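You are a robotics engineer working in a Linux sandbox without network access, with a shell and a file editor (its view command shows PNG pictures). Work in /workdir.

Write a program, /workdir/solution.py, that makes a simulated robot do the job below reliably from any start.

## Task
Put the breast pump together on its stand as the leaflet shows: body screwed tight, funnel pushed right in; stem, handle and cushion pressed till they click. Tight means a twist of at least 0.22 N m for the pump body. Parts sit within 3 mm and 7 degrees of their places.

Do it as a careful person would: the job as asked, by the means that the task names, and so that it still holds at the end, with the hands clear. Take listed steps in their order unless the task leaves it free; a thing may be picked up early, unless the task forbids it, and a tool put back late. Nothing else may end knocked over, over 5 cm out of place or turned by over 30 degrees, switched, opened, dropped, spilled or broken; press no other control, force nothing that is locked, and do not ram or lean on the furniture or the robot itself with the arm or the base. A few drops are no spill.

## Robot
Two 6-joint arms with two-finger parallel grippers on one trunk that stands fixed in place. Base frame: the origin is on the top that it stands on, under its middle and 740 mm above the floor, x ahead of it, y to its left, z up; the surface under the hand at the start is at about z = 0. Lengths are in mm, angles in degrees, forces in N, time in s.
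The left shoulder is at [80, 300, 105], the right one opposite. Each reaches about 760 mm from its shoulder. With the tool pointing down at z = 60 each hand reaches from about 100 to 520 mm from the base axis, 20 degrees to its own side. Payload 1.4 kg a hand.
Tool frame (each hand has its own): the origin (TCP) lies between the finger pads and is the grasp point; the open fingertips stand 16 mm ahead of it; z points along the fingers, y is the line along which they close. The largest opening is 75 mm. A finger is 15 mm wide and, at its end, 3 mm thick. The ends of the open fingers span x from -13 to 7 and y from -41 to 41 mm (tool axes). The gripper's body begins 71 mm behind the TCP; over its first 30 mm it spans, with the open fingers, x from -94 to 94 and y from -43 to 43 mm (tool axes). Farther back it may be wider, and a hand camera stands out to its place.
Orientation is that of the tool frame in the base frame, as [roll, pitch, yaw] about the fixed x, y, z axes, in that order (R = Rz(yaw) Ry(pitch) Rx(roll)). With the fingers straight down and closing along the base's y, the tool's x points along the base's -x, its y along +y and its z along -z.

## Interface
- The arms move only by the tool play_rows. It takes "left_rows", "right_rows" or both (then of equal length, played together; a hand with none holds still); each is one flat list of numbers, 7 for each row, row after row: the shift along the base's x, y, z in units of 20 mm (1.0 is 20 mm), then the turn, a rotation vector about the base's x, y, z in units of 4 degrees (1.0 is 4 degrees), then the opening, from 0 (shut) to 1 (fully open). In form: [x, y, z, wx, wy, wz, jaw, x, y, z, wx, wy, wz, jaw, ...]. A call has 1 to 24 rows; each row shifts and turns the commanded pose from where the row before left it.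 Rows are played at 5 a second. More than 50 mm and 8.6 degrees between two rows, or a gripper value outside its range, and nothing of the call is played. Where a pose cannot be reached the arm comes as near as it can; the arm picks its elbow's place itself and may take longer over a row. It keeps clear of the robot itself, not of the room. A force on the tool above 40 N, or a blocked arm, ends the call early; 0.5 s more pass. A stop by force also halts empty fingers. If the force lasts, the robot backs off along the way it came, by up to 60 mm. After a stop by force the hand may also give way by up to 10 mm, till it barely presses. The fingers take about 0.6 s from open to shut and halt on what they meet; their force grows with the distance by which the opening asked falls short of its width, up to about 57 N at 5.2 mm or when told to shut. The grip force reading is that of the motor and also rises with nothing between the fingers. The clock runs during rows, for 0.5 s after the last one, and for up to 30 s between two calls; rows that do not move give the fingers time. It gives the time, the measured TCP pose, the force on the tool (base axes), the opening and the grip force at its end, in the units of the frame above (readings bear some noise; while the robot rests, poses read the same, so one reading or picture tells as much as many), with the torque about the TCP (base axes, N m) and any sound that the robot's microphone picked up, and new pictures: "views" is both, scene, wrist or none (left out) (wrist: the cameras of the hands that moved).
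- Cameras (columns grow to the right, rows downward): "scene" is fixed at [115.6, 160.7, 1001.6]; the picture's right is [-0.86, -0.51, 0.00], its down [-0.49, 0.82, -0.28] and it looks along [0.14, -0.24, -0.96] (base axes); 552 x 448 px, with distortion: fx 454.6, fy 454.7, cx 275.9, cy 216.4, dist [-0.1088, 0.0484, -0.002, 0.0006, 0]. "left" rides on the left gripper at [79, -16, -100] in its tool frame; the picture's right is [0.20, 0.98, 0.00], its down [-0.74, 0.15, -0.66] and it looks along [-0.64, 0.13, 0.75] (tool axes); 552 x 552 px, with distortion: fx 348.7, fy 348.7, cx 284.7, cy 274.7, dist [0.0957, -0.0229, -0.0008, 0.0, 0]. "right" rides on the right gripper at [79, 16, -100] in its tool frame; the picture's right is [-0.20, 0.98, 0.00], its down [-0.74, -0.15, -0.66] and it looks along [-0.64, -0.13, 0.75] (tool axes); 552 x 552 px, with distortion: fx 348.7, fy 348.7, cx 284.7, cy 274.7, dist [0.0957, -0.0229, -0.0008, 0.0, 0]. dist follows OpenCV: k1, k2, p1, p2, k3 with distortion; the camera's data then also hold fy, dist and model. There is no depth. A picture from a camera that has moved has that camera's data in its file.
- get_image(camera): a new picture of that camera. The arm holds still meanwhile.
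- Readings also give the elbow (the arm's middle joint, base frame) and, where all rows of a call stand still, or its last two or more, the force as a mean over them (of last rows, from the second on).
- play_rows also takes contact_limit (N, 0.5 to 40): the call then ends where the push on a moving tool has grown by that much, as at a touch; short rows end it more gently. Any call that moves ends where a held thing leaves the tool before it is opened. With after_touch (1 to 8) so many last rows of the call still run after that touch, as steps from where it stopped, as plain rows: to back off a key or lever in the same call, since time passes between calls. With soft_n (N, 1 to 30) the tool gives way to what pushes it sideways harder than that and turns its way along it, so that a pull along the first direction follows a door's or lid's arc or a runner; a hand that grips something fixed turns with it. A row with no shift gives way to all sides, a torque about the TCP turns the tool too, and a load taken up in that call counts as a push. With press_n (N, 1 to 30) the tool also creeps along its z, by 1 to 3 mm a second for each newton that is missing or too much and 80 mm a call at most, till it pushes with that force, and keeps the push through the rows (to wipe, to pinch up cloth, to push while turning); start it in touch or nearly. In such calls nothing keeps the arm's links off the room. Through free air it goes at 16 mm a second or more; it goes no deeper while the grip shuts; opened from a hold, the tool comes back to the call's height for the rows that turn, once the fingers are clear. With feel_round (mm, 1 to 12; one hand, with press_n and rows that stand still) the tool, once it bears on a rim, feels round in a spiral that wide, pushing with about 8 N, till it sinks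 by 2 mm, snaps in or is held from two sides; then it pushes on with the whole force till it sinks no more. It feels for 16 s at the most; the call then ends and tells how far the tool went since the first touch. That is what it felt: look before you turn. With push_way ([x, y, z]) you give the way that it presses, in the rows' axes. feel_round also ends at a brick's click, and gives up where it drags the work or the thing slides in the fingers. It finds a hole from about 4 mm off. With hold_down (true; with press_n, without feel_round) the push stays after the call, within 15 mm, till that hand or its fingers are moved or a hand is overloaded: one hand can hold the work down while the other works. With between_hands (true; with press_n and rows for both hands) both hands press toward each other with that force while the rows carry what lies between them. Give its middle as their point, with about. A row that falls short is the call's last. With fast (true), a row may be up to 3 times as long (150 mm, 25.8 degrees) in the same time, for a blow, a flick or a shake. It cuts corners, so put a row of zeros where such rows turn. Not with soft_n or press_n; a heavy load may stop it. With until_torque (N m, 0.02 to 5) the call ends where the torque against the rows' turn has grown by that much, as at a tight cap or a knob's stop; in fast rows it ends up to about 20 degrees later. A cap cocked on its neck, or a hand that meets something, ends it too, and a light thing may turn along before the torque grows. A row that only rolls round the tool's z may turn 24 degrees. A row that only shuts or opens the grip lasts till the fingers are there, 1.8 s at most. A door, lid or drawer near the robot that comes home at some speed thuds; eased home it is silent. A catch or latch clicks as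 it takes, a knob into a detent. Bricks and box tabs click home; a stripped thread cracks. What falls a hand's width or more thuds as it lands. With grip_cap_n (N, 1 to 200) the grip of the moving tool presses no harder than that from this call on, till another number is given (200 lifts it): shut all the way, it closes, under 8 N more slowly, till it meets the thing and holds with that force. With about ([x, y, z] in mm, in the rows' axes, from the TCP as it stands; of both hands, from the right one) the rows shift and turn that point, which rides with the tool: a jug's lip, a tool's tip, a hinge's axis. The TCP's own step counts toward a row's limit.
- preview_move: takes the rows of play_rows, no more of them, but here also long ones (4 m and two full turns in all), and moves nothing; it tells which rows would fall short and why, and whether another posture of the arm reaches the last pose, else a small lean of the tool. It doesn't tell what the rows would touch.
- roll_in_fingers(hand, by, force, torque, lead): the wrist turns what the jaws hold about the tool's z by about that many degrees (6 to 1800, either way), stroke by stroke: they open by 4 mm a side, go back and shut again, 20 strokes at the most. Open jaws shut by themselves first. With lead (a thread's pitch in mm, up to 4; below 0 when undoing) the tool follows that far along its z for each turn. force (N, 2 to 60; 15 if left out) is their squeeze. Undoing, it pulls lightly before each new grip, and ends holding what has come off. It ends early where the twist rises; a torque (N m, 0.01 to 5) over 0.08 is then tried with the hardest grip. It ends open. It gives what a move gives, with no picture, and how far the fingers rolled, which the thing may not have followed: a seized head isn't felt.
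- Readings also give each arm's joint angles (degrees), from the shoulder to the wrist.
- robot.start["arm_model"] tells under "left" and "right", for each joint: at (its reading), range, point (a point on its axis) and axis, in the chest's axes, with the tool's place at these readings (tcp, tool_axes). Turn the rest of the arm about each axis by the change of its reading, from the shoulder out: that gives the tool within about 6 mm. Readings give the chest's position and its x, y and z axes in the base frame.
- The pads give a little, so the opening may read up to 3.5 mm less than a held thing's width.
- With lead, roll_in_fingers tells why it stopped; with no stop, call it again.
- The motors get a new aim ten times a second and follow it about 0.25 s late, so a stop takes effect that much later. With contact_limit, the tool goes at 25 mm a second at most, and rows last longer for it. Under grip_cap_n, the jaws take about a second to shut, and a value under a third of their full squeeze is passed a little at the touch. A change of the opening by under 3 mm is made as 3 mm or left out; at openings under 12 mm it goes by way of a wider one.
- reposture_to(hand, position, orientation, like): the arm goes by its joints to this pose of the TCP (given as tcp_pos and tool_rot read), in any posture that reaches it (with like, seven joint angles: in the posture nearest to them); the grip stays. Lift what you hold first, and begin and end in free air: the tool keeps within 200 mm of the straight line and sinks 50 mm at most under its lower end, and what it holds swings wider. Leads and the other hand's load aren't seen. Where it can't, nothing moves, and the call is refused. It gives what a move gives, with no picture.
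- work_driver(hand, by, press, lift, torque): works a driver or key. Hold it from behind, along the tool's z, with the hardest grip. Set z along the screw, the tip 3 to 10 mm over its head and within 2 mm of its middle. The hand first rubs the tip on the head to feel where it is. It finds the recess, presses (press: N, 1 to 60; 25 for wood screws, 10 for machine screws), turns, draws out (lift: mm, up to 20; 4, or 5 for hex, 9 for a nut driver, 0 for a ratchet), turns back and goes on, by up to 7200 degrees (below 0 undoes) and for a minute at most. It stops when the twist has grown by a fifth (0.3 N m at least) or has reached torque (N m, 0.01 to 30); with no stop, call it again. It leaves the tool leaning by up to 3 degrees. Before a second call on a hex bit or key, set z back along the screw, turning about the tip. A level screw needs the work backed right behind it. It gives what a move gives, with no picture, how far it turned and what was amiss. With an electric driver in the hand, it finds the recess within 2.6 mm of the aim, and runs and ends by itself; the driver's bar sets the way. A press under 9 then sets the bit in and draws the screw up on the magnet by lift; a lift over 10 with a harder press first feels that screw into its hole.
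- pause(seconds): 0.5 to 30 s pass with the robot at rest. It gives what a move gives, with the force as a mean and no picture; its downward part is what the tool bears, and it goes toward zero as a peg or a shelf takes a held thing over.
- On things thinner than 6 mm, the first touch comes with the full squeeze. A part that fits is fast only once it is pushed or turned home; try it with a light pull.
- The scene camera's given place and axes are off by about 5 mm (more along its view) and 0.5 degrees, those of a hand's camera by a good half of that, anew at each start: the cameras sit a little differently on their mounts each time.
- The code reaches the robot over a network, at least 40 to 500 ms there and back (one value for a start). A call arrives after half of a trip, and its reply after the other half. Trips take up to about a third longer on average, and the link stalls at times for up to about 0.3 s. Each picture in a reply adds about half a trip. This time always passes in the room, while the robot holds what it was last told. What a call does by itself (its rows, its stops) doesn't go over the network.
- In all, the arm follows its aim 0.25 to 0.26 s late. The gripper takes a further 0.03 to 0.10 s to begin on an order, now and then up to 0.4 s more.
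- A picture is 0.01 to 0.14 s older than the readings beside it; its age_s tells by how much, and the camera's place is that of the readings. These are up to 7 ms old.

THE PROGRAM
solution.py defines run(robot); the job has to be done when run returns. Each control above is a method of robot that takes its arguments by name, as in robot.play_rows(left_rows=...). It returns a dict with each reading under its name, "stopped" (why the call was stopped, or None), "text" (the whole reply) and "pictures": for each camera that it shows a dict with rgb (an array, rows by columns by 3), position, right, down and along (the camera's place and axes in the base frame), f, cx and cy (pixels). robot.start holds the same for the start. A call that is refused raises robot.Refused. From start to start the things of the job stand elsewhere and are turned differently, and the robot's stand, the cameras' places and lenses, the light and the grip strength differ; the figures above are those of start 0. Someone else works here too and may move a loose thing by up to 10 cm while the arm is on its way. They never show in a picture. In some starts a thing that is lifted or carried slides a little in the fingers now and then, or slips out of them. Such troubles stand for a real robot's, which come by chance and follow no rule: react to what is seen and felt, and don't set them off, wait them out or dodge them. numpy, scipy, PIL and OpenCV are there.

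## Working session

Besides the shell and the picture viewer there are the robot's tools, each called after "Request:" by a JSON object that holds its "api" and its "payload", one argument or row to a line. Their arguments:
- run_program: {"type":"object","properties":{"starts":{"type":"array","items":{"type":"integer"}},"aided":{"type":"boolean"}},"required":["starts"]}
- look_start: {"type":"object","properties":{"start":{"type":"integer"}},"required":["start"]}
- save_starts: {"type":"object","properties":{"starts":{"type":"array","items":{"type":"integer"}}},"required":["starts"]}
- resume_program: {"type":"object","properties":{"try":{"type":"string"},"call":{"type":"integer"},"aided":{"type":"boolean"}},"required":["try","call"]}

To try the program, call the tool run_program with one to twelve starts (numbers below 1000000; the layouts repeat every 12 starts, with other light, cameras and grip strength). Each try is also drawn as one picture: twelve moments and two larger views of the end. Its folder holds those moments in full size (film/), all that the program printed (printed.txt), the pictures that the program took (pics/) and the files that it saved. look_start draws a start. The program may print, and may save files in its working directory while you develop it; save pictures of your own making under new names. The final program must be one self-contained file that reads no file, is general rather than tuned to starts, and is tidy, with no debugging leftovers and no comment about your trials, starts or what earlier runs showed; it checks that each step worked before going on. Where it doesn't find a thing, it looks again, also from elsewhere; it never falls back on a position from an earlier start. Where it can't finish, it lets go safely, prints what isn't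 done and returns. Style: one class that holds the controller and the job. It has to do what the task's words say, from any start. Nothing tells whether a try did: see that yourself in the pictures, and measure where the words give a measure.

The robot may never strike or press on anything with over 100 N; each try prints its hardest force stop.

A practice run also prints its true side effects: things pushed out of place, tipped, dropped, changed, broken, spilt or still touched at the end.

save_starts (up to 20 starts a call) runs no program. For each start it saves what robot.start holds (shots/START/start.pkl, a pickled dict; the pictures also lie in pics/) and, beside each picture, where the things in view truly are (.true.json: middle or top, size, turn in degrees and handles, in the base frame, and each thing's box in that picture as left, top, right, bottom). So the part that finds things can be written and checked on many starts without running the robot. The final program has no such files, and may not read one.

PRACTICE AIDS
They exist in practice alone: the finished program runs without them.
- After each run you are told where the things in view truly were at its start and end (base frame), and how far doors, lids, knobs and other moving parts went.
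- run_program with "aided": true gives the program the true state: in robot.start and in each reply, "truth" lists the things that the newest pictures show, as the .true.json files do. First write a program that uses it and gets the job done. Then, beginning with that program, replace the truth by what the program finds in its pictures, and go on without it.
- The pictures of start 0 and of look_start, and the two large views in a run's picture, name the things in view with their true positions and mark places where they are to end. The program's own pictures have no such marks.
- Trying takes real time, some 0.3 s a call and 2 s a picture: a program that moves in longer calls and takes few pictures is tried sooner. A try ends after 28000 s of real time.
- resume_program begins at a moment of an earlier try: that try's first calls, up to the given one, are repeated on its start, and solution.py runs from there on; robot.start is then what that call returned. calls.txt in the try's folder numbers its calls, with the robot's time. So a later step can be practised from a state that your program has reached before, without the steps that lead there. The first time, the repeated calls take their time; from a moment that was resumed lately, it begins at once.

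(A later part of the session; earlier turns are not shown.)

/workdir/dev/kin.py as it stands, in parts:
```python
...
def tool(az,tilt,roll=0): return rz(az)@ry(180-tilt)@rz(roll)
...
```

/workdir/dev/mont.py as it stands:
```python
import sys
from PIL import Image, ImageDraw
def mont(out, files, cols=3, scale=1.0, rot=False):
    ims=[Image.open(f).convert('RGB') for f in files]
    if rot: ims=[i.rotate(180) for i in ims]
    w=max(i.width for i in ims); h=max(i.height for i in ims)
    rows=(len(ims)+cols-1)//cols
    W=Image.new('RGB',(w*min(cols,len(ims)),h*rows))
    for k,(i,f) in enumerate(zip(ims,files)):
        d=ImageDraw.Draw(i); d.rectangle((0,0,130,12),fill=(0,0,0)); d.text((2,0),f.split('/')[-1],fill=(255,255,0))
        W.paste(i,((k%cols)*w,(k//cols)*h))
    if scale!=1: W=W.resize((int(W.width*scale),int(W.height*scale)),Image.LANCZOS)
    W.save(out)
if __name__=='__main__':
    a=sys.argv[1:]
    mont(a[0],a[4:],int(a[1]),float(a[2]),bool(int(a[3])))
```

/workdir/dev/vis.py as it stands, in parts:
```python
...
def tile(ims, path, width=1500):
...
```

View /workdir/pics/m.png

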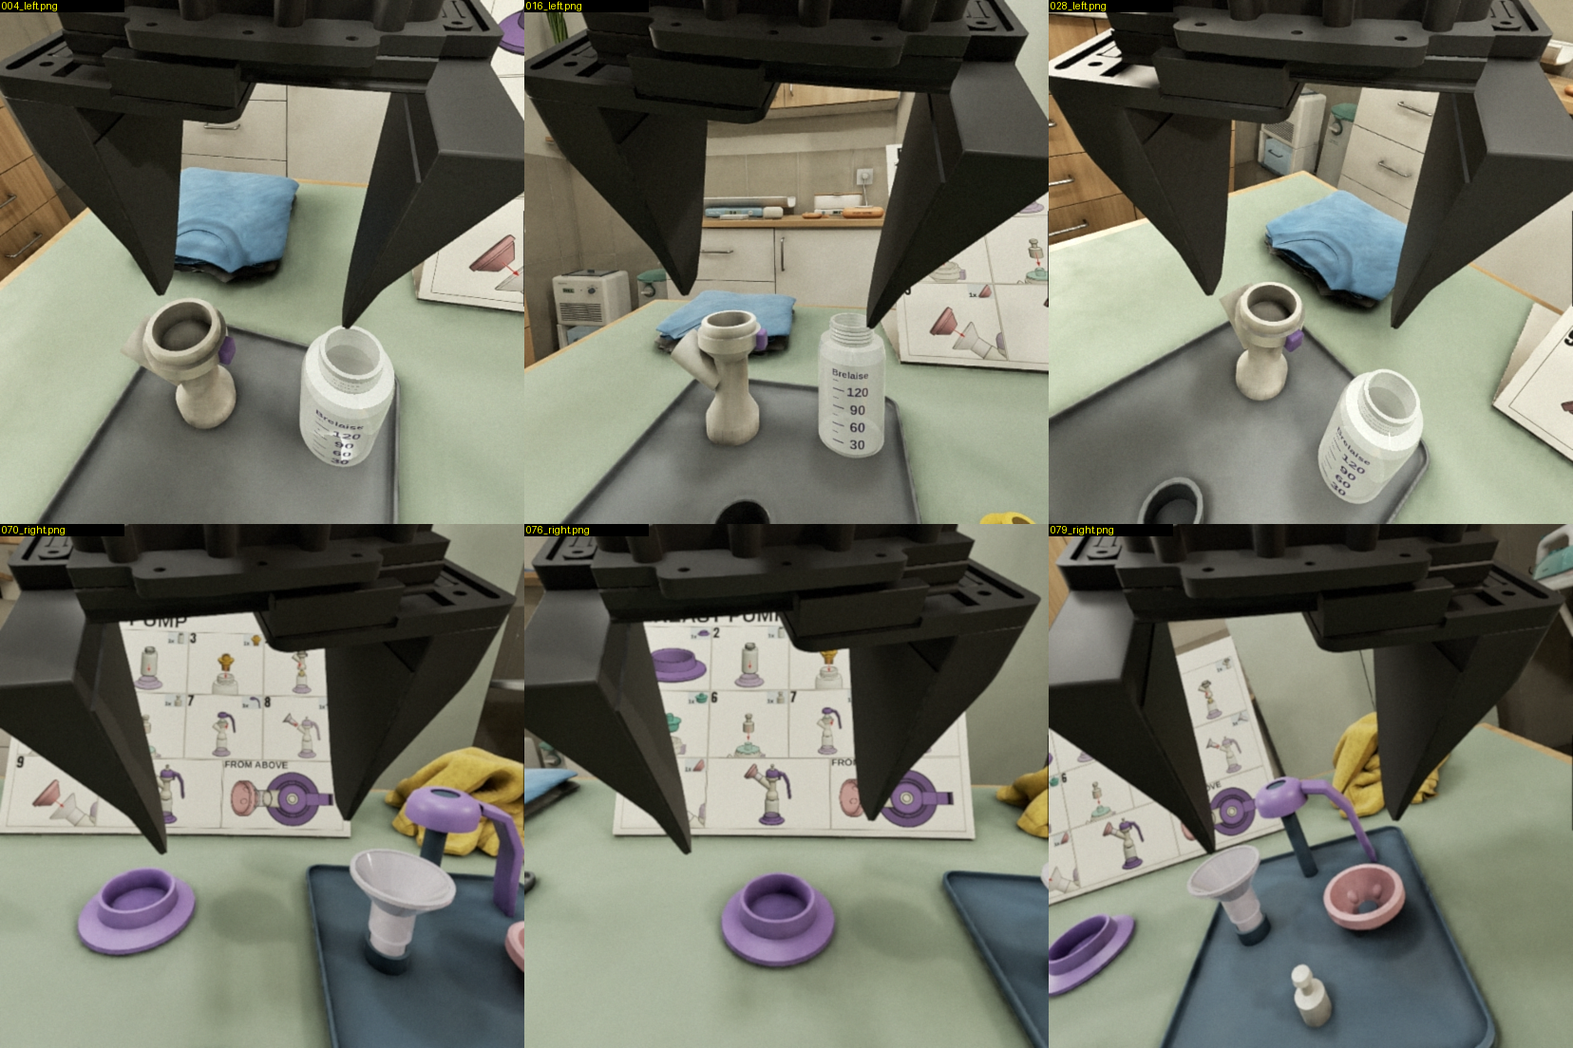

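```bash
mkdir -p /workdir/src && cd /workdir/src && cat > a_geometry.py <<'E'
"""Puts a manual breast pump together on its stand, with two arms and three cameras.

The outlines of simple part models are fitted to the pictures. One Kalman filter turns these fits
into the places of the parts and the true places of the hands, and every move is planned from it.
Lengths are in mm, angles in degrees, poses are 4 x 4 matrices.
"""
from types import SimpleNamespace as Record

import cv2
import numpy as np
from numpy.linalg import norm
from scipy.spatial import ConvexHull
from scipy.spatial.distance import cdist
from scipy.spatial.transform import Rotation

# ---------------------------------------------------------------- poses

EYE = np.eye(4)
UP = np.array([0.0, 0.0, 1.0])


def turn(axis, angle):
    a = np.radians(np.asarray(angle, float))
    T = np.tile(EYE, a.shape + (1, 1))
    i, j = (axis + 1) % 3, (axis + 2) % 3
    T[..., i, i] = T[..., j, j] = np.cos(a)
    T[..., j, i], T[..., i, j] = np.sin(a), -np.sin(a)
    return T


def rx(angle):
    return turn(0, angle)


def ry(angle):
    return turn(1, angle)


def rz(angle):
    return turn(2, angle)


def shift(p):
    p = np.asarray(p, float)
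    T = np.tile(EYE, p.shape[:-1] + (1, 1))
    T[..., :3, 3] = p
    return T


def rise(height):
    return shift(np.multiply.outer(height, UP))


def inv(T):
    U = shift(-np.einsum('...ji,...j->...i', T[..., :3, :3], T[..., :3, 3]))
    U[..., :3, :3] = T[..., :3, :3].swapaxes(-1, -2)
    return U


def apply(T, points):
    points = np.asarray(points, float)
    moved_points = points @ T[..., :3, :3].swapaxes(-1, -2)
    return moved_points + (T[..., :3, 3] if points.ndim == 1 else T[..., None, :3, 3])


def unit(v):
    return v / (norm(v, axis=-1, keepdims=True) + 1e-12)


def wrap(angle):
    return (angle + 180.0) % 360.0 - 180.0


def heading(v):
    return np.degrees(np.arctan2(v[..., 1], v[..., 0]))


def angle_between(a, b):
    return np.degrees(np.arccos(np.clip((unit(a) * unit(b)).sum(-1), -1, 1)))


def to_pose(x):
    """The pose given by a rotation vector and a shift."""
    x = np.asarray(x, float)
    T = shift(x[..., 3:])
    T[..., :3, :3] = Rotation.from_rotvec(x[..., :3], degrees=True).as_matrix()
    return T


def to_vector(T):
    return np.concatenate([Rotation.from_matrix(T[..., :3, :3]).as_rotvec(degrees=True), T[..., :3, 3]], -1)


def adjoint(T):
    """Carries a small turn and shift from the frame T into the frame that T is given in."""
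    R = T[:3, :3]
    return np.block([[R, np.zeros((3, 3))], [np.radians(np.cross(T[:3, 3], R.T).T), R]])


def scatter(spread, about=EYE):
    """Covariance of a turn and shift that have these deviations in the frame about."""
    A = adjoint(about) * np.asarray(spread, float)
    return A @ A.T


def between(A, B, step, angle):
    """Poses on the straight way from A, which is left out, to B."""
    x = to_vector(inv(A) @ B)
    n = int(max(1, np.ceil(norm(x[3:]) / step), np.ceil(norm(x[:3]) / angle)))
    return A @ to_pose(np.arange(1, n + 1)[:, None] / n * x)


def spun(T, angle, axis_frame):
    """T turned about the z axis of another frame."""
    return axis_frame @ rz(angle) @ inv(axis_frame) @ T


# ---------------------------------------------------------------- arms

SIDE = {'left': 1.0, 'right': -1.0}
OTHER = {'left': 'right', 'right': 'left'}
SHOULDER = {hand: np.array([60.0, 300.0 * side, 105.0]) for hand, side in SIDE.items()}
JOINT_LOW = np.array([-100.0, -60.0, 25.0, -88.0, 2.0, -118.0])
JOINT_HIGH = np.array([100.0, 118.0, 175.0, 88.0, 178.0, 118.0])
FULL_GAP = 75.0


def chain(hand, q):
    """Frames of the six links and the tool."""
    s, q = SIDE[hand], np.moveaxis(q, -1, 0)
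    steps = (shift(SHOULDER[hand]) @ rz(-s * q[0]), shift((20, 0, 0)) @ ry(q[1]), rise(264) @ ry(q[2] - 90),
             shift((245, 0, 60)) @ ry(q[3]), shift((74, 0, 0)) @ rz(s * (q[4] - 90)), rx(-s * q[5]),
             shift((166.3, 0, -44)) @ ry(90))
    frames = [steps[0]]
    for step in steps[1:]:
        frames.append(frames[-1] @ step)
    return np.stack(frames, -3)


def joint_angles(hand, T):
    """Joint angles that give these tool poses; NaN where they are too far away."""
    s = SIDE[hand]
    wrist = apply(T, (-44, 0, -166.3)) - SHOULDER[hand]
    yaw = heading(wrist)
    M = rz(-yaw) @ T @ ry(-90)
    pitch = np.arctan2(-M[..., 2, 0], M[..., 0, 0])
    swing = np.degrees(np.arcsin(np.clip(M[..., 1, 0], -1, 1)))
    N = rz(-swing) @ ry(-np.degrees(pitch)) @ M
    roll = np.degrees(np.arctan2(N[..., 2, 1], N[..., 1, 1]))
    u = norm(wrist[..., :2], axis=-1) - 20 - 74 * np.cos(pitch)
    v = wrist[..., 2] + 74 * np.sin(pitch)
    upper, fore = 264.0, np.hypot(245, 60)
    cosine = (u * u + v * v - upper ** 2 - fore ** 2) / (2 * upper * fore)
    bend = np.arccos(np.where(np.abs(cosine) < 1, cosine, np.nan))
    lift = np.degrees(np.arctan2(u, v) - np.arctan2(fore * np.sin(bend), upper + fore * np.cos(bend)))
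    elbow = np.degrees(bend + np.arctan2(60, 245))
    return np.stack([-s * yaw, lift, elbow, np.degrees(pitch) - lift - elbow + 90, 90 + s * swing, -s * roll], -1)


def leeway(q):
    """Degrees that are left before the nearest joint limit."""
    return np.nan_to_num(np.minimum(q - JOINT_LOW, JOINT_HIGH - q).min(-1), nan=-99.0)


def aimed(azimuth, tilt):
    """The tool, leaning from straight down toward an azimuth, with its fingers closing level."""
    return rz(azimuth) @ ry(180 - np.asarray(tilt, float))


def camera_mount(hand):
    s = SIDE[hand]
    axes = np.array([[0.2033 * s, 0.9791, -0.0012 * s], [-0.7393, 0.1528 * s, -0.6558], [-0.6419, 0.1342 * s, 0.7549]])
    return to_pose(np.r_[Rotation.from_matrix(axes.T).as_rotvec(degrees=True), 78.5, -16.4 * s, -99.55])


# Sections of a finger: place along the tool's z, front and back along its x, thickness.
FINGER = np.array([(-50, 6.25, -60, 21.1), (-11.3, 6.3, -30, 6.5), (6.5, 6.1, -14.5, 4.22), (15.5, 6.4, -4.1, 2.76)])


def pad_flare(z):
    return 0.042 * (16 - z) - 0.15


def finger_balls():
    balls = []
    for z in (14.2, 11, 7.5, 4, 0, -4, -8, -12, -17, -23, -30, -39, -50, -60):
        front, back, thick = (np.interp(z, FINGER[:, 0], FINGER[:, k]) for k in (1, 2, 3))
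        r = thick / 2
        for x in np.linspace(front - r, back + r, int((front - back - thick) / max(1.5 * r, 3.5)) + 2):
            balls.append((x, pad_flare(z) + r, z, r))
    return np.array(balls)


FINGER_BALLS = finger_balls()
PALM_BALLS = np.array([(x, y, -82, 22) for x in (-74, -44, -14) for y in (-26, 0, 26)] + [(-44, 0, -115, 36)])
CAMERA_BALLS = np.array([(83, 17, -105, 19), (62, 12, -112, 12), (40, 8, -112, 12), (18, 4, -112, 12)], float)
LINK_BALLS = {1: [(0, 0, z, 45) for z in np.linspace(0, 264, 6)],
              2: [(x, 0, 60, 38) for x in np.linspace(35, 245, 6)],
              3: [(37, 0, 0, 38), (74, 0, 45, 38)],
              4: [(0, 0, 0, 38)]}


def hand_balls(hand, gap):
    """Balls (x, y, z, radius) that fill the hand, in the tool's frame; the camera's come last."""
    finger = FINGER_BALLS + (0, gap / 2, 0, 0)
    return np.r_[finger, finger * (1, -1, 1, 1), PALM_BALLS, CAMERA_BALLS * (1, -SIDE[hand], 1, 1)]


E
cat > b_shapes.py <<'E'
# ---------------------------------------------------------------- shapes
# A shape is a set of edges (ends a and b, normals n1 and n2 of the faces beside them) and of solids.

FIELD_PAD, FIELD_SCALE = 70, 4


def lathe(profile, n=60):
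    """The shape of a closed, anticlockwise (radius, height) profile turned about z."""
    p = np.array(profile, float)
    following = np.roll(p, -1, 0)
    face = (p[:, 0] > 0) | (following[:, 0] > 0)
    normal = unit((following - p)[:, ::-1] * (1, -1))
    before = np.roll(normal, 1, 0)
    t, half = np.arange(n) * 2 * np.pi / n, np.pi / n

    def ring(rows, a):
        return np.stack([rows[:, :1] * np.cos(a), rows[:, :1] * np.sin(a), rows[:, 1:] + 0 * a], -1).reshape(-1, 3)

    corner, wall = p[:, 0] > 0, face & (np.abs(normal[:, 0]) > 0.02)
    mask = np.zeros(((p.max(0)[::-1] + (2 * FIELD_PAD, FIELD_PAD)) * FIELD_SCALE).astype(int), np.uint8)
    cv2.fillPoly(mask, [np.round((p + (0, FIELD_PAD)) * FIELD_SCALE).astype(np.int32)], 1)
    field = (cv2.distanceTransform(1 - mask, cv2.DIST_L2, 0) - cv2.distanceTransform(mask, cv2.DIST_L2, 0)) / FIELD_SCALE
    a = np.r_[ring(p[corner], t - half), ring(p[wall], t)]
    return Record(a=a, b=np.r_[ring(p[corner], t + half), ring(following[wall], t)],
                  n1=np.r_[ring(before[corner], t), ring(normal[wall], t - half)],
                  n2=np.r_[ring(normal[corner], t), ring(normal[wall], t + half)],
                  sharp=np.r_[np.repeat((normal * before).sum(1)[corner] < 0.85, n), np.zeros(wall.sum() * n, bool)],
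                  solids=[(EYE, Record(walls=np.c_[p, following][face], field=field, low=a.min(0), high=a.max(0)))])


def hull(points):
    points = np.array(points, float)
    mesh, rows = ConvexHull(points), []
    for f, (corners, neighbours) in enumerate(zip(mesh.simplices, mesh.neighbors)):
        for k, g in enumerate(neighbours):
            n1, n2 = mesh.equations[f, :3], mesh.equations[g, :3]
            if g > f and n1 @ n2 < 0.9999:
                rows.append((points[corners[k - 1]], points[corners[k - 2]], n1, n2))
    a, b, n1, n2 = np.array(rows).transpose(1, 0, 2)
    solid = Record(planes=np.unique(mesh.equations.round(6), axis=0), low=points.min(0), high=points.max(0))
    return Record(a=a, b=b, n1=n1, n2=n2, sharp=(n1 * n2).sum(1) < 0.85, solids=[(EYE, solid)])


def prism(section, half_width):
    return hull([(x, s * half_width, z) for x, z in section for s in (-1, 1)])


def box(x0, x1, half_width, z0, z1):
    return prism([(x0, z0), (x1, z0), (x1, z1), (x0, z1)], half_width)


def bar(start, end, thickness, half_width):
    start, end = np.array(start, float), np.array(end, float)
    side = unit(end - start)[::-1] * (-1, 1) * thickness / 2
    return prism([start - side, end - side, end + side, start + side], half_width)


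def moved(shape, T):
    R = T[:3, :3]
    return Record(a=apply(T, shape.a), b=apply(T, shape.b), n1=shape.n1 @ R.T, n2=shape.n2 @ R.T, sharp=shape.sharp,
                  solids=[(T @ frame, solid) for frame, solid in shape.solids])


EDGE_FIELDS = ('a', 'b', 'n1', 'n2', 'sharp')


def union(*shapes):
    edges = {key: np.concatenate([getattr(s, key) for s in shapes]) for key in EDGE_FIELDS}
    return Record(solids=[solid for s in shapes for solid in s.solids], **edges)


def with_edges(shape, keep):
    return Record(solids=shape.solids, **{key: getattr(shape, key)[keep] for key in EDGE_FIELDS})


def unseen(shape):
    """A shape that takes up room but has no edges to look for."""
    return with_edges(shape, slice(0))


def jaws(gap):
    sections = [[(x, gap / 2 + pad_flare(z) + y, z) for x in (front, back) for y in (0, thick)] for z, front, back, thick in FINGER]
    finger = union(*[hull(a + b) for a, b in zip(sections, sections[1:])])
    finger.sharp[:] = False
    finger = with_edges(finger, (finger.a[:, 2] != finger.b[:, 2]) | (finger.a[:, 2] > 15))
    return union(finger, moved(finger, np.diag([1.0, -1, 1, 1])))


def skin(shape, pitch=7.0):
    """Points spread over the edges of a shape."""
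    points = np.concatenate([shape.a + (shape.b - shape.a) * s for s in np.linspace(0, 1, 9)])
    return points[np.unique(np.round(points / pitch), axis=0, return_index=True)[1]]


def distance(solids, points):
    """Signed distance from each point to the nearest solid, up to FIELD_PAD."""
    best = np.full(len(points), float(FIELD_PAD))
    for frame, solid in solids:
        centre, size = apply(frame, (solid.low + solid.high) / 2), np.abs(frame[:3, :3]) @ (solid.high - solid.low) / 2
        near = np.arange(len(points))
        for k in (1, 0, 2):
            near = near[np.abs(points[near, k] - centre[k]) < size[k] + FIELD_PAD - 1]
        p = apply(inv(frame), points[near])
        if hasattr(solid, 'planes'):
            d = (p @ solid.planes[:, :3].T + solid.planes[:, 3]).max(1)
        else:
            rows, columns = solid.field.shape
            d = solid.field[np.clip((p[:, 2] + FIELD_PAD) * FIELD_SCALE + 0.5, 0, rows - 1).astype(int),
                            np.minimum(np.hypot(p[:, 0], p[:, 1]) * FIELD_SCALE + 0.5, columns - 1).astype(int)]
        best[near] = np.minimum(best[near], d)
    return best


def hidden_by_balls(balls, eye, points):
    way = points - eye
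    length, to = norm(way, axis=1), balls[:, :3] - eye
    along = np.clip(way @ to.T / length[:, None], 0, length[:, None])
    return ((to * to).sum(1) - 2 * along * (way @ to.T) / length[:, None] + along ** 2 < balls[:, 3] ** 2)


def hidden(solids, eye, points):
    """Which points lie behind a solid as seen from the eye."""
    covered = np.zeros(len(points), bool)
    if not solids:
        return covered
    bounds = np.array([np.r_[apply(frame, (s.low + s.high) / 2), norm(s.high - s.low) / 2] for frame, s in solids])
    for (frame, solid), near in zip(solids, hidden_by_balls(bounds, eye, points).T):
        near = np.flatnonzero(near & ~covered)
        if not len(near):
            continue
        o, d = (eye - frame[:3, 3]) @ frame[:3, :3], (points[near] - eye) @ frame[:3, :3]
        with np.errstate(all='ignore'):
            if hasattr(solid, 'planes'):
                rate = d @ solid.planes[:, :3].T
                t = -(solid.planes[:, :3] @ o + solid.planes[:, 3]) / rate
                covered[near] = np.where(rate < 0, t, 0).max(1) < np.where(rate >= 0, t, 1).min(1).clip(max=1)
                continue
            r0, z0, r1, z1 = solid.walls.T
            dr, dz = r1 - r0, z1 - z0
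            u, v = r0 * dz + dr * (o[2] - z0), dr * d[:, 2:]
            a = dz * dz * (d[:, :2] ** 2).sum(1)[:, None] - v * v
            b = dz * dz * (d[:, :2] @ o[:2])[:, None] - u * v
            root = np.sqrt(np.where(dz == 0, 0, b * b - a * (dz * dz * (o[:2] @ o[:2]) - u * u)))
            for t in ((-b - root) / a, (-b + root) / a):
                r, z = np.hypot(o[0] + t * d[:, :1], o[1] + t * d[:, 1:2]) - r0, o[2] + t * d[:, 2:] - z0
                s = (r * dr + z * dz) / (dr * dr + dz * dz)
                on_wall = (s >= 0) & (s <= 1) & (np.abs(r * dz - z * dr) < 0.05 * np.hypot(dr, dz))
                covered[near] |= (on_wall & (t > 0) & (t < 1)).any(1)
    return covered


E
cat > c_things.py <<'E'
# ---------------------------------------------------------------- the things of the job

PORT = rise(39.9) @ ry(-54.8)
TRAY_FLOOR = 4.0


def cup(outer, inner, height):
    return lathe([(inner, TRAY_FLOOR), (outer, TRAY_FLOOR), (outer, height), (inner, height)], 30)


def tray(*fixtures):
    rims = [moved(box(depth - 4, depth, width - 12, 0, 12), rz(angle))
            for angle, depth, width in ((0, 100, 110), (90, 110, 100), (180, 100, 110), (270, 110, 100))]
    corners = [unseen(moved(box(-8, 8, 8, 0, 12), shift((x, y, 0)))) for x in (-92, 92) for y in (-102, 102)]
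    return union(unseen(box(-96, 96, 106, 0, TRAY_FLOOR)), *rims, *corners,
                 *[moved(shape, shift((x, y, 0))) for x, y, shape in fixtures])


SHAPES = {
    'stand': lathe([(0, 0), (46, 0), (46, 2.9), (32.3, 11.1), (29.6, 24), (26.7, 24), (26.7, 2.5), (0, 2.5)]),
    'bottle': lathe([(0, 0), (21.5, 0), (25, 3), (25, 74.5), (15.9, 82.5), (15.9, 96), (13.5, 96), (13.5, 81), (0, 81)]),
    'valve': union(lathe([(0, 15), (9.2, 15), (12.9, 17.6), (12.9, 24.1), (16.5, 24.1), (16.5, 26.1), (8.1, 26.1),
                          (8.1, 35.8), (6.9, 37), (3.9, 37), (3.9, 26.1), (0, 26.1)]),
                   unseen(lathe([(0, 0), (4.5, 0), (8.9, 15), (0, 15)]))),
    'body': union(lathe([(0, 16), (17.2, 16), (17.2, 0), (21.6, 0), (21.6, 13.4), (13.5, 28.6), (13.5, 63.9), (24.8, 76.1),
                         (24.8, 86.1), (21.6, 86.1), (21.6, 93), (20.6, 94), (17.2, 94), (17.2, 76.5), (0, 76.5)]),
                  moved(lathe([(0, 8.5), (14.7, 8.5), (14.7, 52.1), (11.8, 52.1), (11.8, 24), (0, 24)]), PORT),
                  box(20, 29.5, 5.5, 72.6, 85)),
    'diaphragm': lathe([(0, 0), (13.5, 0), (16.9, 4), (16.9, 16.5), (20.5, 16.5), (20.5, 18.5), (6.4, 18.5), (6.4, 28.8),
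                        (5.3, 30), (0, 30)]),
    'stem': lathe([(0, 12), (6.7, 12), (6.7, 0), (9.5, 0), (9.5, 15.5), (4, 18.5), (4, 27.6), (6.1, 28.8), (6.1, 31.8),
                   (5.2, 33), (0, 33)]),
    'handle': union(lathe([(21.8, 0), (24.5, 0), (24.5, 10.7), (22.1, 17), (19.5, 20.1), (12, 21.9), (9.8, 21.9), (9.8, 19),
                           (21.8, 9)]),
                    bar((22, 14), (42, 10), 8, 8.2), bar((41.3, 9.5), (59.8, -23.3), 5.5, 8.2),
                    bar((59.8, -23.3), (66.7, -81), 5.5, 8.2)),
    'funnel': lathe([(7.8, 0), (10.8, 0), (10.8, 26), (13.1, 26), (13.1, 47.5), (29.4, 67.1), (29.4, 70), (26.4, 70),
                     (10.5, 48), (10.5, 27.8), (7.8, 27.8)]),
    'cushion': lathe([(8.6, 0), (10, 0), (27, 21), (29.5, 21), (29.5, 27.5), (28, 29), (24.6, 29), (8.6, 3.2)]),
    'grey tray': tray((0, -45, cup(15, 12, 31))),
    'blue tray': tray((-52, 5, cup(14, 11.3, 13)), (-2, 68, lathe([(0, 4), (9.5, 4), (9.5, 106), (0, 106)], 30))),
    'leaflet': moved(prism([(-96.5, 0), (96.5, 0), (0, 265)], 210), rz(90)),
}
SKINS = {name: skin(shape) for name, shape in SHAPES.items()}


E
cat > d_pictures.py <<'E'
# ---------------------------------------------------------------- pictures


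def make_view(picture):
    image = cv2.GaussianBlur(np.asarray(picture['rgb'], np.float32), (0, 0), 0.7)
    grey = image.mean(2)
    channels = np.dstack([grey, 1.2 * (image[..., 0] - image[..., 1]), 1.2 * (image[..., 2] - grey)])
    return Record(image=image, size=np.array(grey.shape[::-1]),
                  gx=cv2.Scharr(channels, -1, 1, 0) / 32, gy=cv2.Scharr(channels, -1, 0, 1) / 32,
                  focal=np.array([picture['f'], picture.get('fy', picture['f'])]),
                  centre=np.array([picture['cx'], picture['cy']]), lens=np.array(picture.get('dist', np.zeros(5)), float))


def project(view, points):
    x = np.clip(points[..., :2] / np.maximum(points[..., 2:], 1.0), -1.3, 1.3)
    r2 = (x * x).sum(-1, keepdims=True)
    k1, k2, p1, p2, k3 = view.lens
    x = x * (1 + r2 * (k1 + r2 * (k2 + r2 * k3))) + 2 * x[..., :1] * x[..., 1:] * (p1, p2) + (r2 + 2 * x * x) * (p2, p1)
    return x * view.focal + view.centre


def rays(view, pixels):
    K = np.r_[np.c_[np.diag(view.focal), view.centre], [UP]]
    x = cv2.undistortPoints(np.asarray(pixels, float).reshape(-1, 1, 2), K, view.lens).reshape(-1, 2)
    return np.c_[x, np.ones(len(x))]


def in_picture(view, points):
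    pixels = project(view, points)
    return (pixels > 3).all(-1) & (pixels < view.size - 4).all(-1) & (points[..., 2] > 15)


def sample(image, pixels):
    flat = np.asarray(pixels, np.float32).reshape(-1, 2)
    grid = np.r_[flat, np.zeros((256 - len(flat) % 256, 2), np.float32)].reshape(-1, 256, 2)
    values = cv2.remap(image, grid, None, cv2.INTER_LINEAR)
    return values.reshape((-1,) + image.shape[2:])[:len(flat)].reshape(pixels.shape[:-1] + image.shape[2:])


def outline(view, shape, C, cover, step=2.5):
    """Points on the edges that show of a shape at the pose C in the camera's frame."""
    eye = inv(C)[:3, 3]
    to_eye = eye - (shape.a + shape.b) / 2
    front1, front2 = (shape.n1 * to_eye).sum(1) > 0, (shape.n2 * to_eye).sum(1) > 0
    edges = np.flatnonzero((front1 != front2) | (shape.sharp & front1))
    span = project(view, apply(C, shape.b[edges])) - project(view, apply(C, shape.a[edges]))
    length = norm(span, axis=1)
    count = np.clip(np.round(length / step), 1, 60).astype(int)
    k = np.repeat(np.arange(len(edges)), count)
    e, share = edges[k], (np.arange(len(k)) - (np.cumsum(count) - count)[k] + 0.5) / count[k]
    local = shape.a[e] + (shape.b[e] - shape.a[e]) * share[:, None]
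    lifted = local + 0.35 * unit(shape.n1[e] + shape.n2[e])
    points, free = apply(C, local), ~hidden(shape.solids, eye, lifted)
    pixels = project(view, points)
    tangent = unit(project(view, apply(C, local + 0.1 * unit(shape.b[e] - shape.a[e]))) - pixels)
    weight = np.minimum(length / count, 2 * step)[k] / step * np.where(front1 != front2, 1.0, 0.5)[e]
    keep = np.flatnonzero(free & in_picture(view, points))
    keep = keep[~hidden_by_balls(cover.balls, np.zeros(3), points[keep]).any(1)]
    keep = keep[~hidden(cover.solids, np.zeros(3), apply(C, lifted[keep]))]
    return Record(local=local[keep], points=points[keep], pixels=pixels[keep], normal=tangent[keep, ::-1] * (1, -1),
                  weight=weight[keep], shown=weight[keep].sum() / max(weight[free].sum(), 1e-6))


def edge_strength(gx, gy, nx, ny):
    return np.maximum(norm(gx * nx + gy * ny, axis=-1) - 0.8 * norm(gx * ny - gy * nx, axis=-1), 0)


def nearest_edges(view, line, reach):
    """Offset along each normal to the likeliest edge in the picture, and how clear that edge is."""
    offsets = np.arange(-np.ceil(reach) - 1, np.ceil(reach) + 1.1, 0.5)
    n = line.normal[:, None]
    pixels = line.pixels[:, None] + offsets[:, None] * n
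    g = edge_strength(sample(view.gx, pixels), sample(view.gy, pixels), n[..., :1], n[..., 1:])
    inner = g[:, 1:-1]
    merit = ((inner >= g[:, :-2]) & (inner > g[:, 2:])) * inner / (inner + 6) * np.exp(-(offsets[1:-1] / reach) ** 2)
    k = merit.argmax(1)
    i = np.arange(len(k))
    left, peak, right = g[i, np.maximum(k - 1, 0)], g[i, k + 1], g[i, np.minimum(k + 3, len(offsets) - 1)]
    fine = np.clip(0.5 * (left - right) / np.minimum(left - 2 * peak + right, -1e-6), -0.5, 0.5)
    return offsets[k + 1] + fine, (merit[i, k] > 0) * peak ** 2 / (peak ** 2 + 9)


def edge_motion(view, line, C):
    """How far each outline point moves along its normal with a turn and shift of the shape."""
    rates = (project(view, line.points[:, None] + 0.1 * np.eye(3)) - line.pixels[:, None]) / 0.1
    g = (rates * line.normal[:, None]).sum(2) @ C[:3, :3]
    return np.c_[np.radians(np.cross(line.local, g)), g]


def refine(view, shape, C, expected, spread, cover, reaches=(5, 3.5, 2.5, 1.8, 1.5)):
    """Pulls a pose onto the picture's edges; expected and its covariance spread hold what they leave open."""
    firmness = np.linalg.inv(spread + 1e-4 * np.eye(6))
    for reach in reaches:
        line = outline(view, shape, C, cover)
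        if len(line.weight) < 12:
            return Record(pose=C, quality=0.0, shown=0.0)
        offsets, clear = nearest_edges(view, line, reach)
        J = edge_motion(view, line, C)
        x, pull = np.zeros(6), firmness @ to_vector(inv(C) @ expected)
        for _ in range(4):
            w = 0.25 * line.weight * clear / (1 + ((offsets - J @ x) / (0.35 * reach)) ** 2) ** 2
            information = J.T @ (J * w[:, None])
            x = np.linalg.solve(information + firmness, J.T @ (w * offsets) + pull)
        C = C @ to_pose(x)
    quality = (line.weight * clear * np.exp(-((offsets - J @ x) ** 2))).sum() / line.weight.sum()
    return Record(pose=C, information=information, quality=quality, shown=line.shown)


def edge_maps(view):
    """For eight directions, how near each pixel is to an edge across that direction."""
    if not hasattr(view, 'maps'):
        angles = np.arange(8, dtype=np.float32) * np.pi / 8
        strengths = [edge_strength(view.gx, view.gy, np.cos(a), np.sin(a)) for a in angles]
        view.maps = [np.pad(cv2.GaussianBlur(cv2.dilate(g / (g + 5), np.ones((3, 3), np.uint8)), (0, 0), 1.0),
                            300, constant_values=0.15) for g in strengths]
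    return view.maps


def slide(view, shape, C, span, cover, depths=(0.94, 1.0, 1.06), keep=3):
    """Scores and poses at which the outline, shifted by up to span pixels, meets edges best."""
    line = outline(view, shape, C, cover, step=4)
    if len(line.weight) < 8:
        return []
    span, maps, found = int(min(span, 200)), edge_maps(view), []
    middle = line.points.mean(0)
    anchor = project(view, middle)
    bins = np.round(heading(line.normal) / 22.5).astype(int) % 8
    for depth in depths:
        score = np.zeros((2 * span + 1, 2 * span + 1), np.float32)
        corners = np.round(anchor + (line.pixels - anchor) / depth).astype(int) + 300 - span
        for (x, y), k, w in zip(corners, bins, (line.weight / line.weight.sum()).astype(np.float32)):
            score += w * maps[k][y:y + 2 * span + 1, x:x + 2 * span + 1]
        ys, xs = np.nonzero(score == cv2.dilate(score, np.ones((7, 7), np.uint8)))
        found += [(score[ys[i], xs[i]], xs[i] - span, ys[i] - span, depth) for i in np.argsort(-score[ys, xs])[:keep]]
    return [(score, shift(rays(view, anchor + (dx, dy))[0] * middle[2] * depth - middle) @ C)
            for score, dx, dy, depth in sorted(found, reverse=True)[:keep]]


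E
cd /workdir; python dev/mont.py pics/m.png 4 0.7 0 shots/{0,1,2,3,4,5,6,7,8,9,10,11}/pics/000_scene.png
```

```text
(no output)
```

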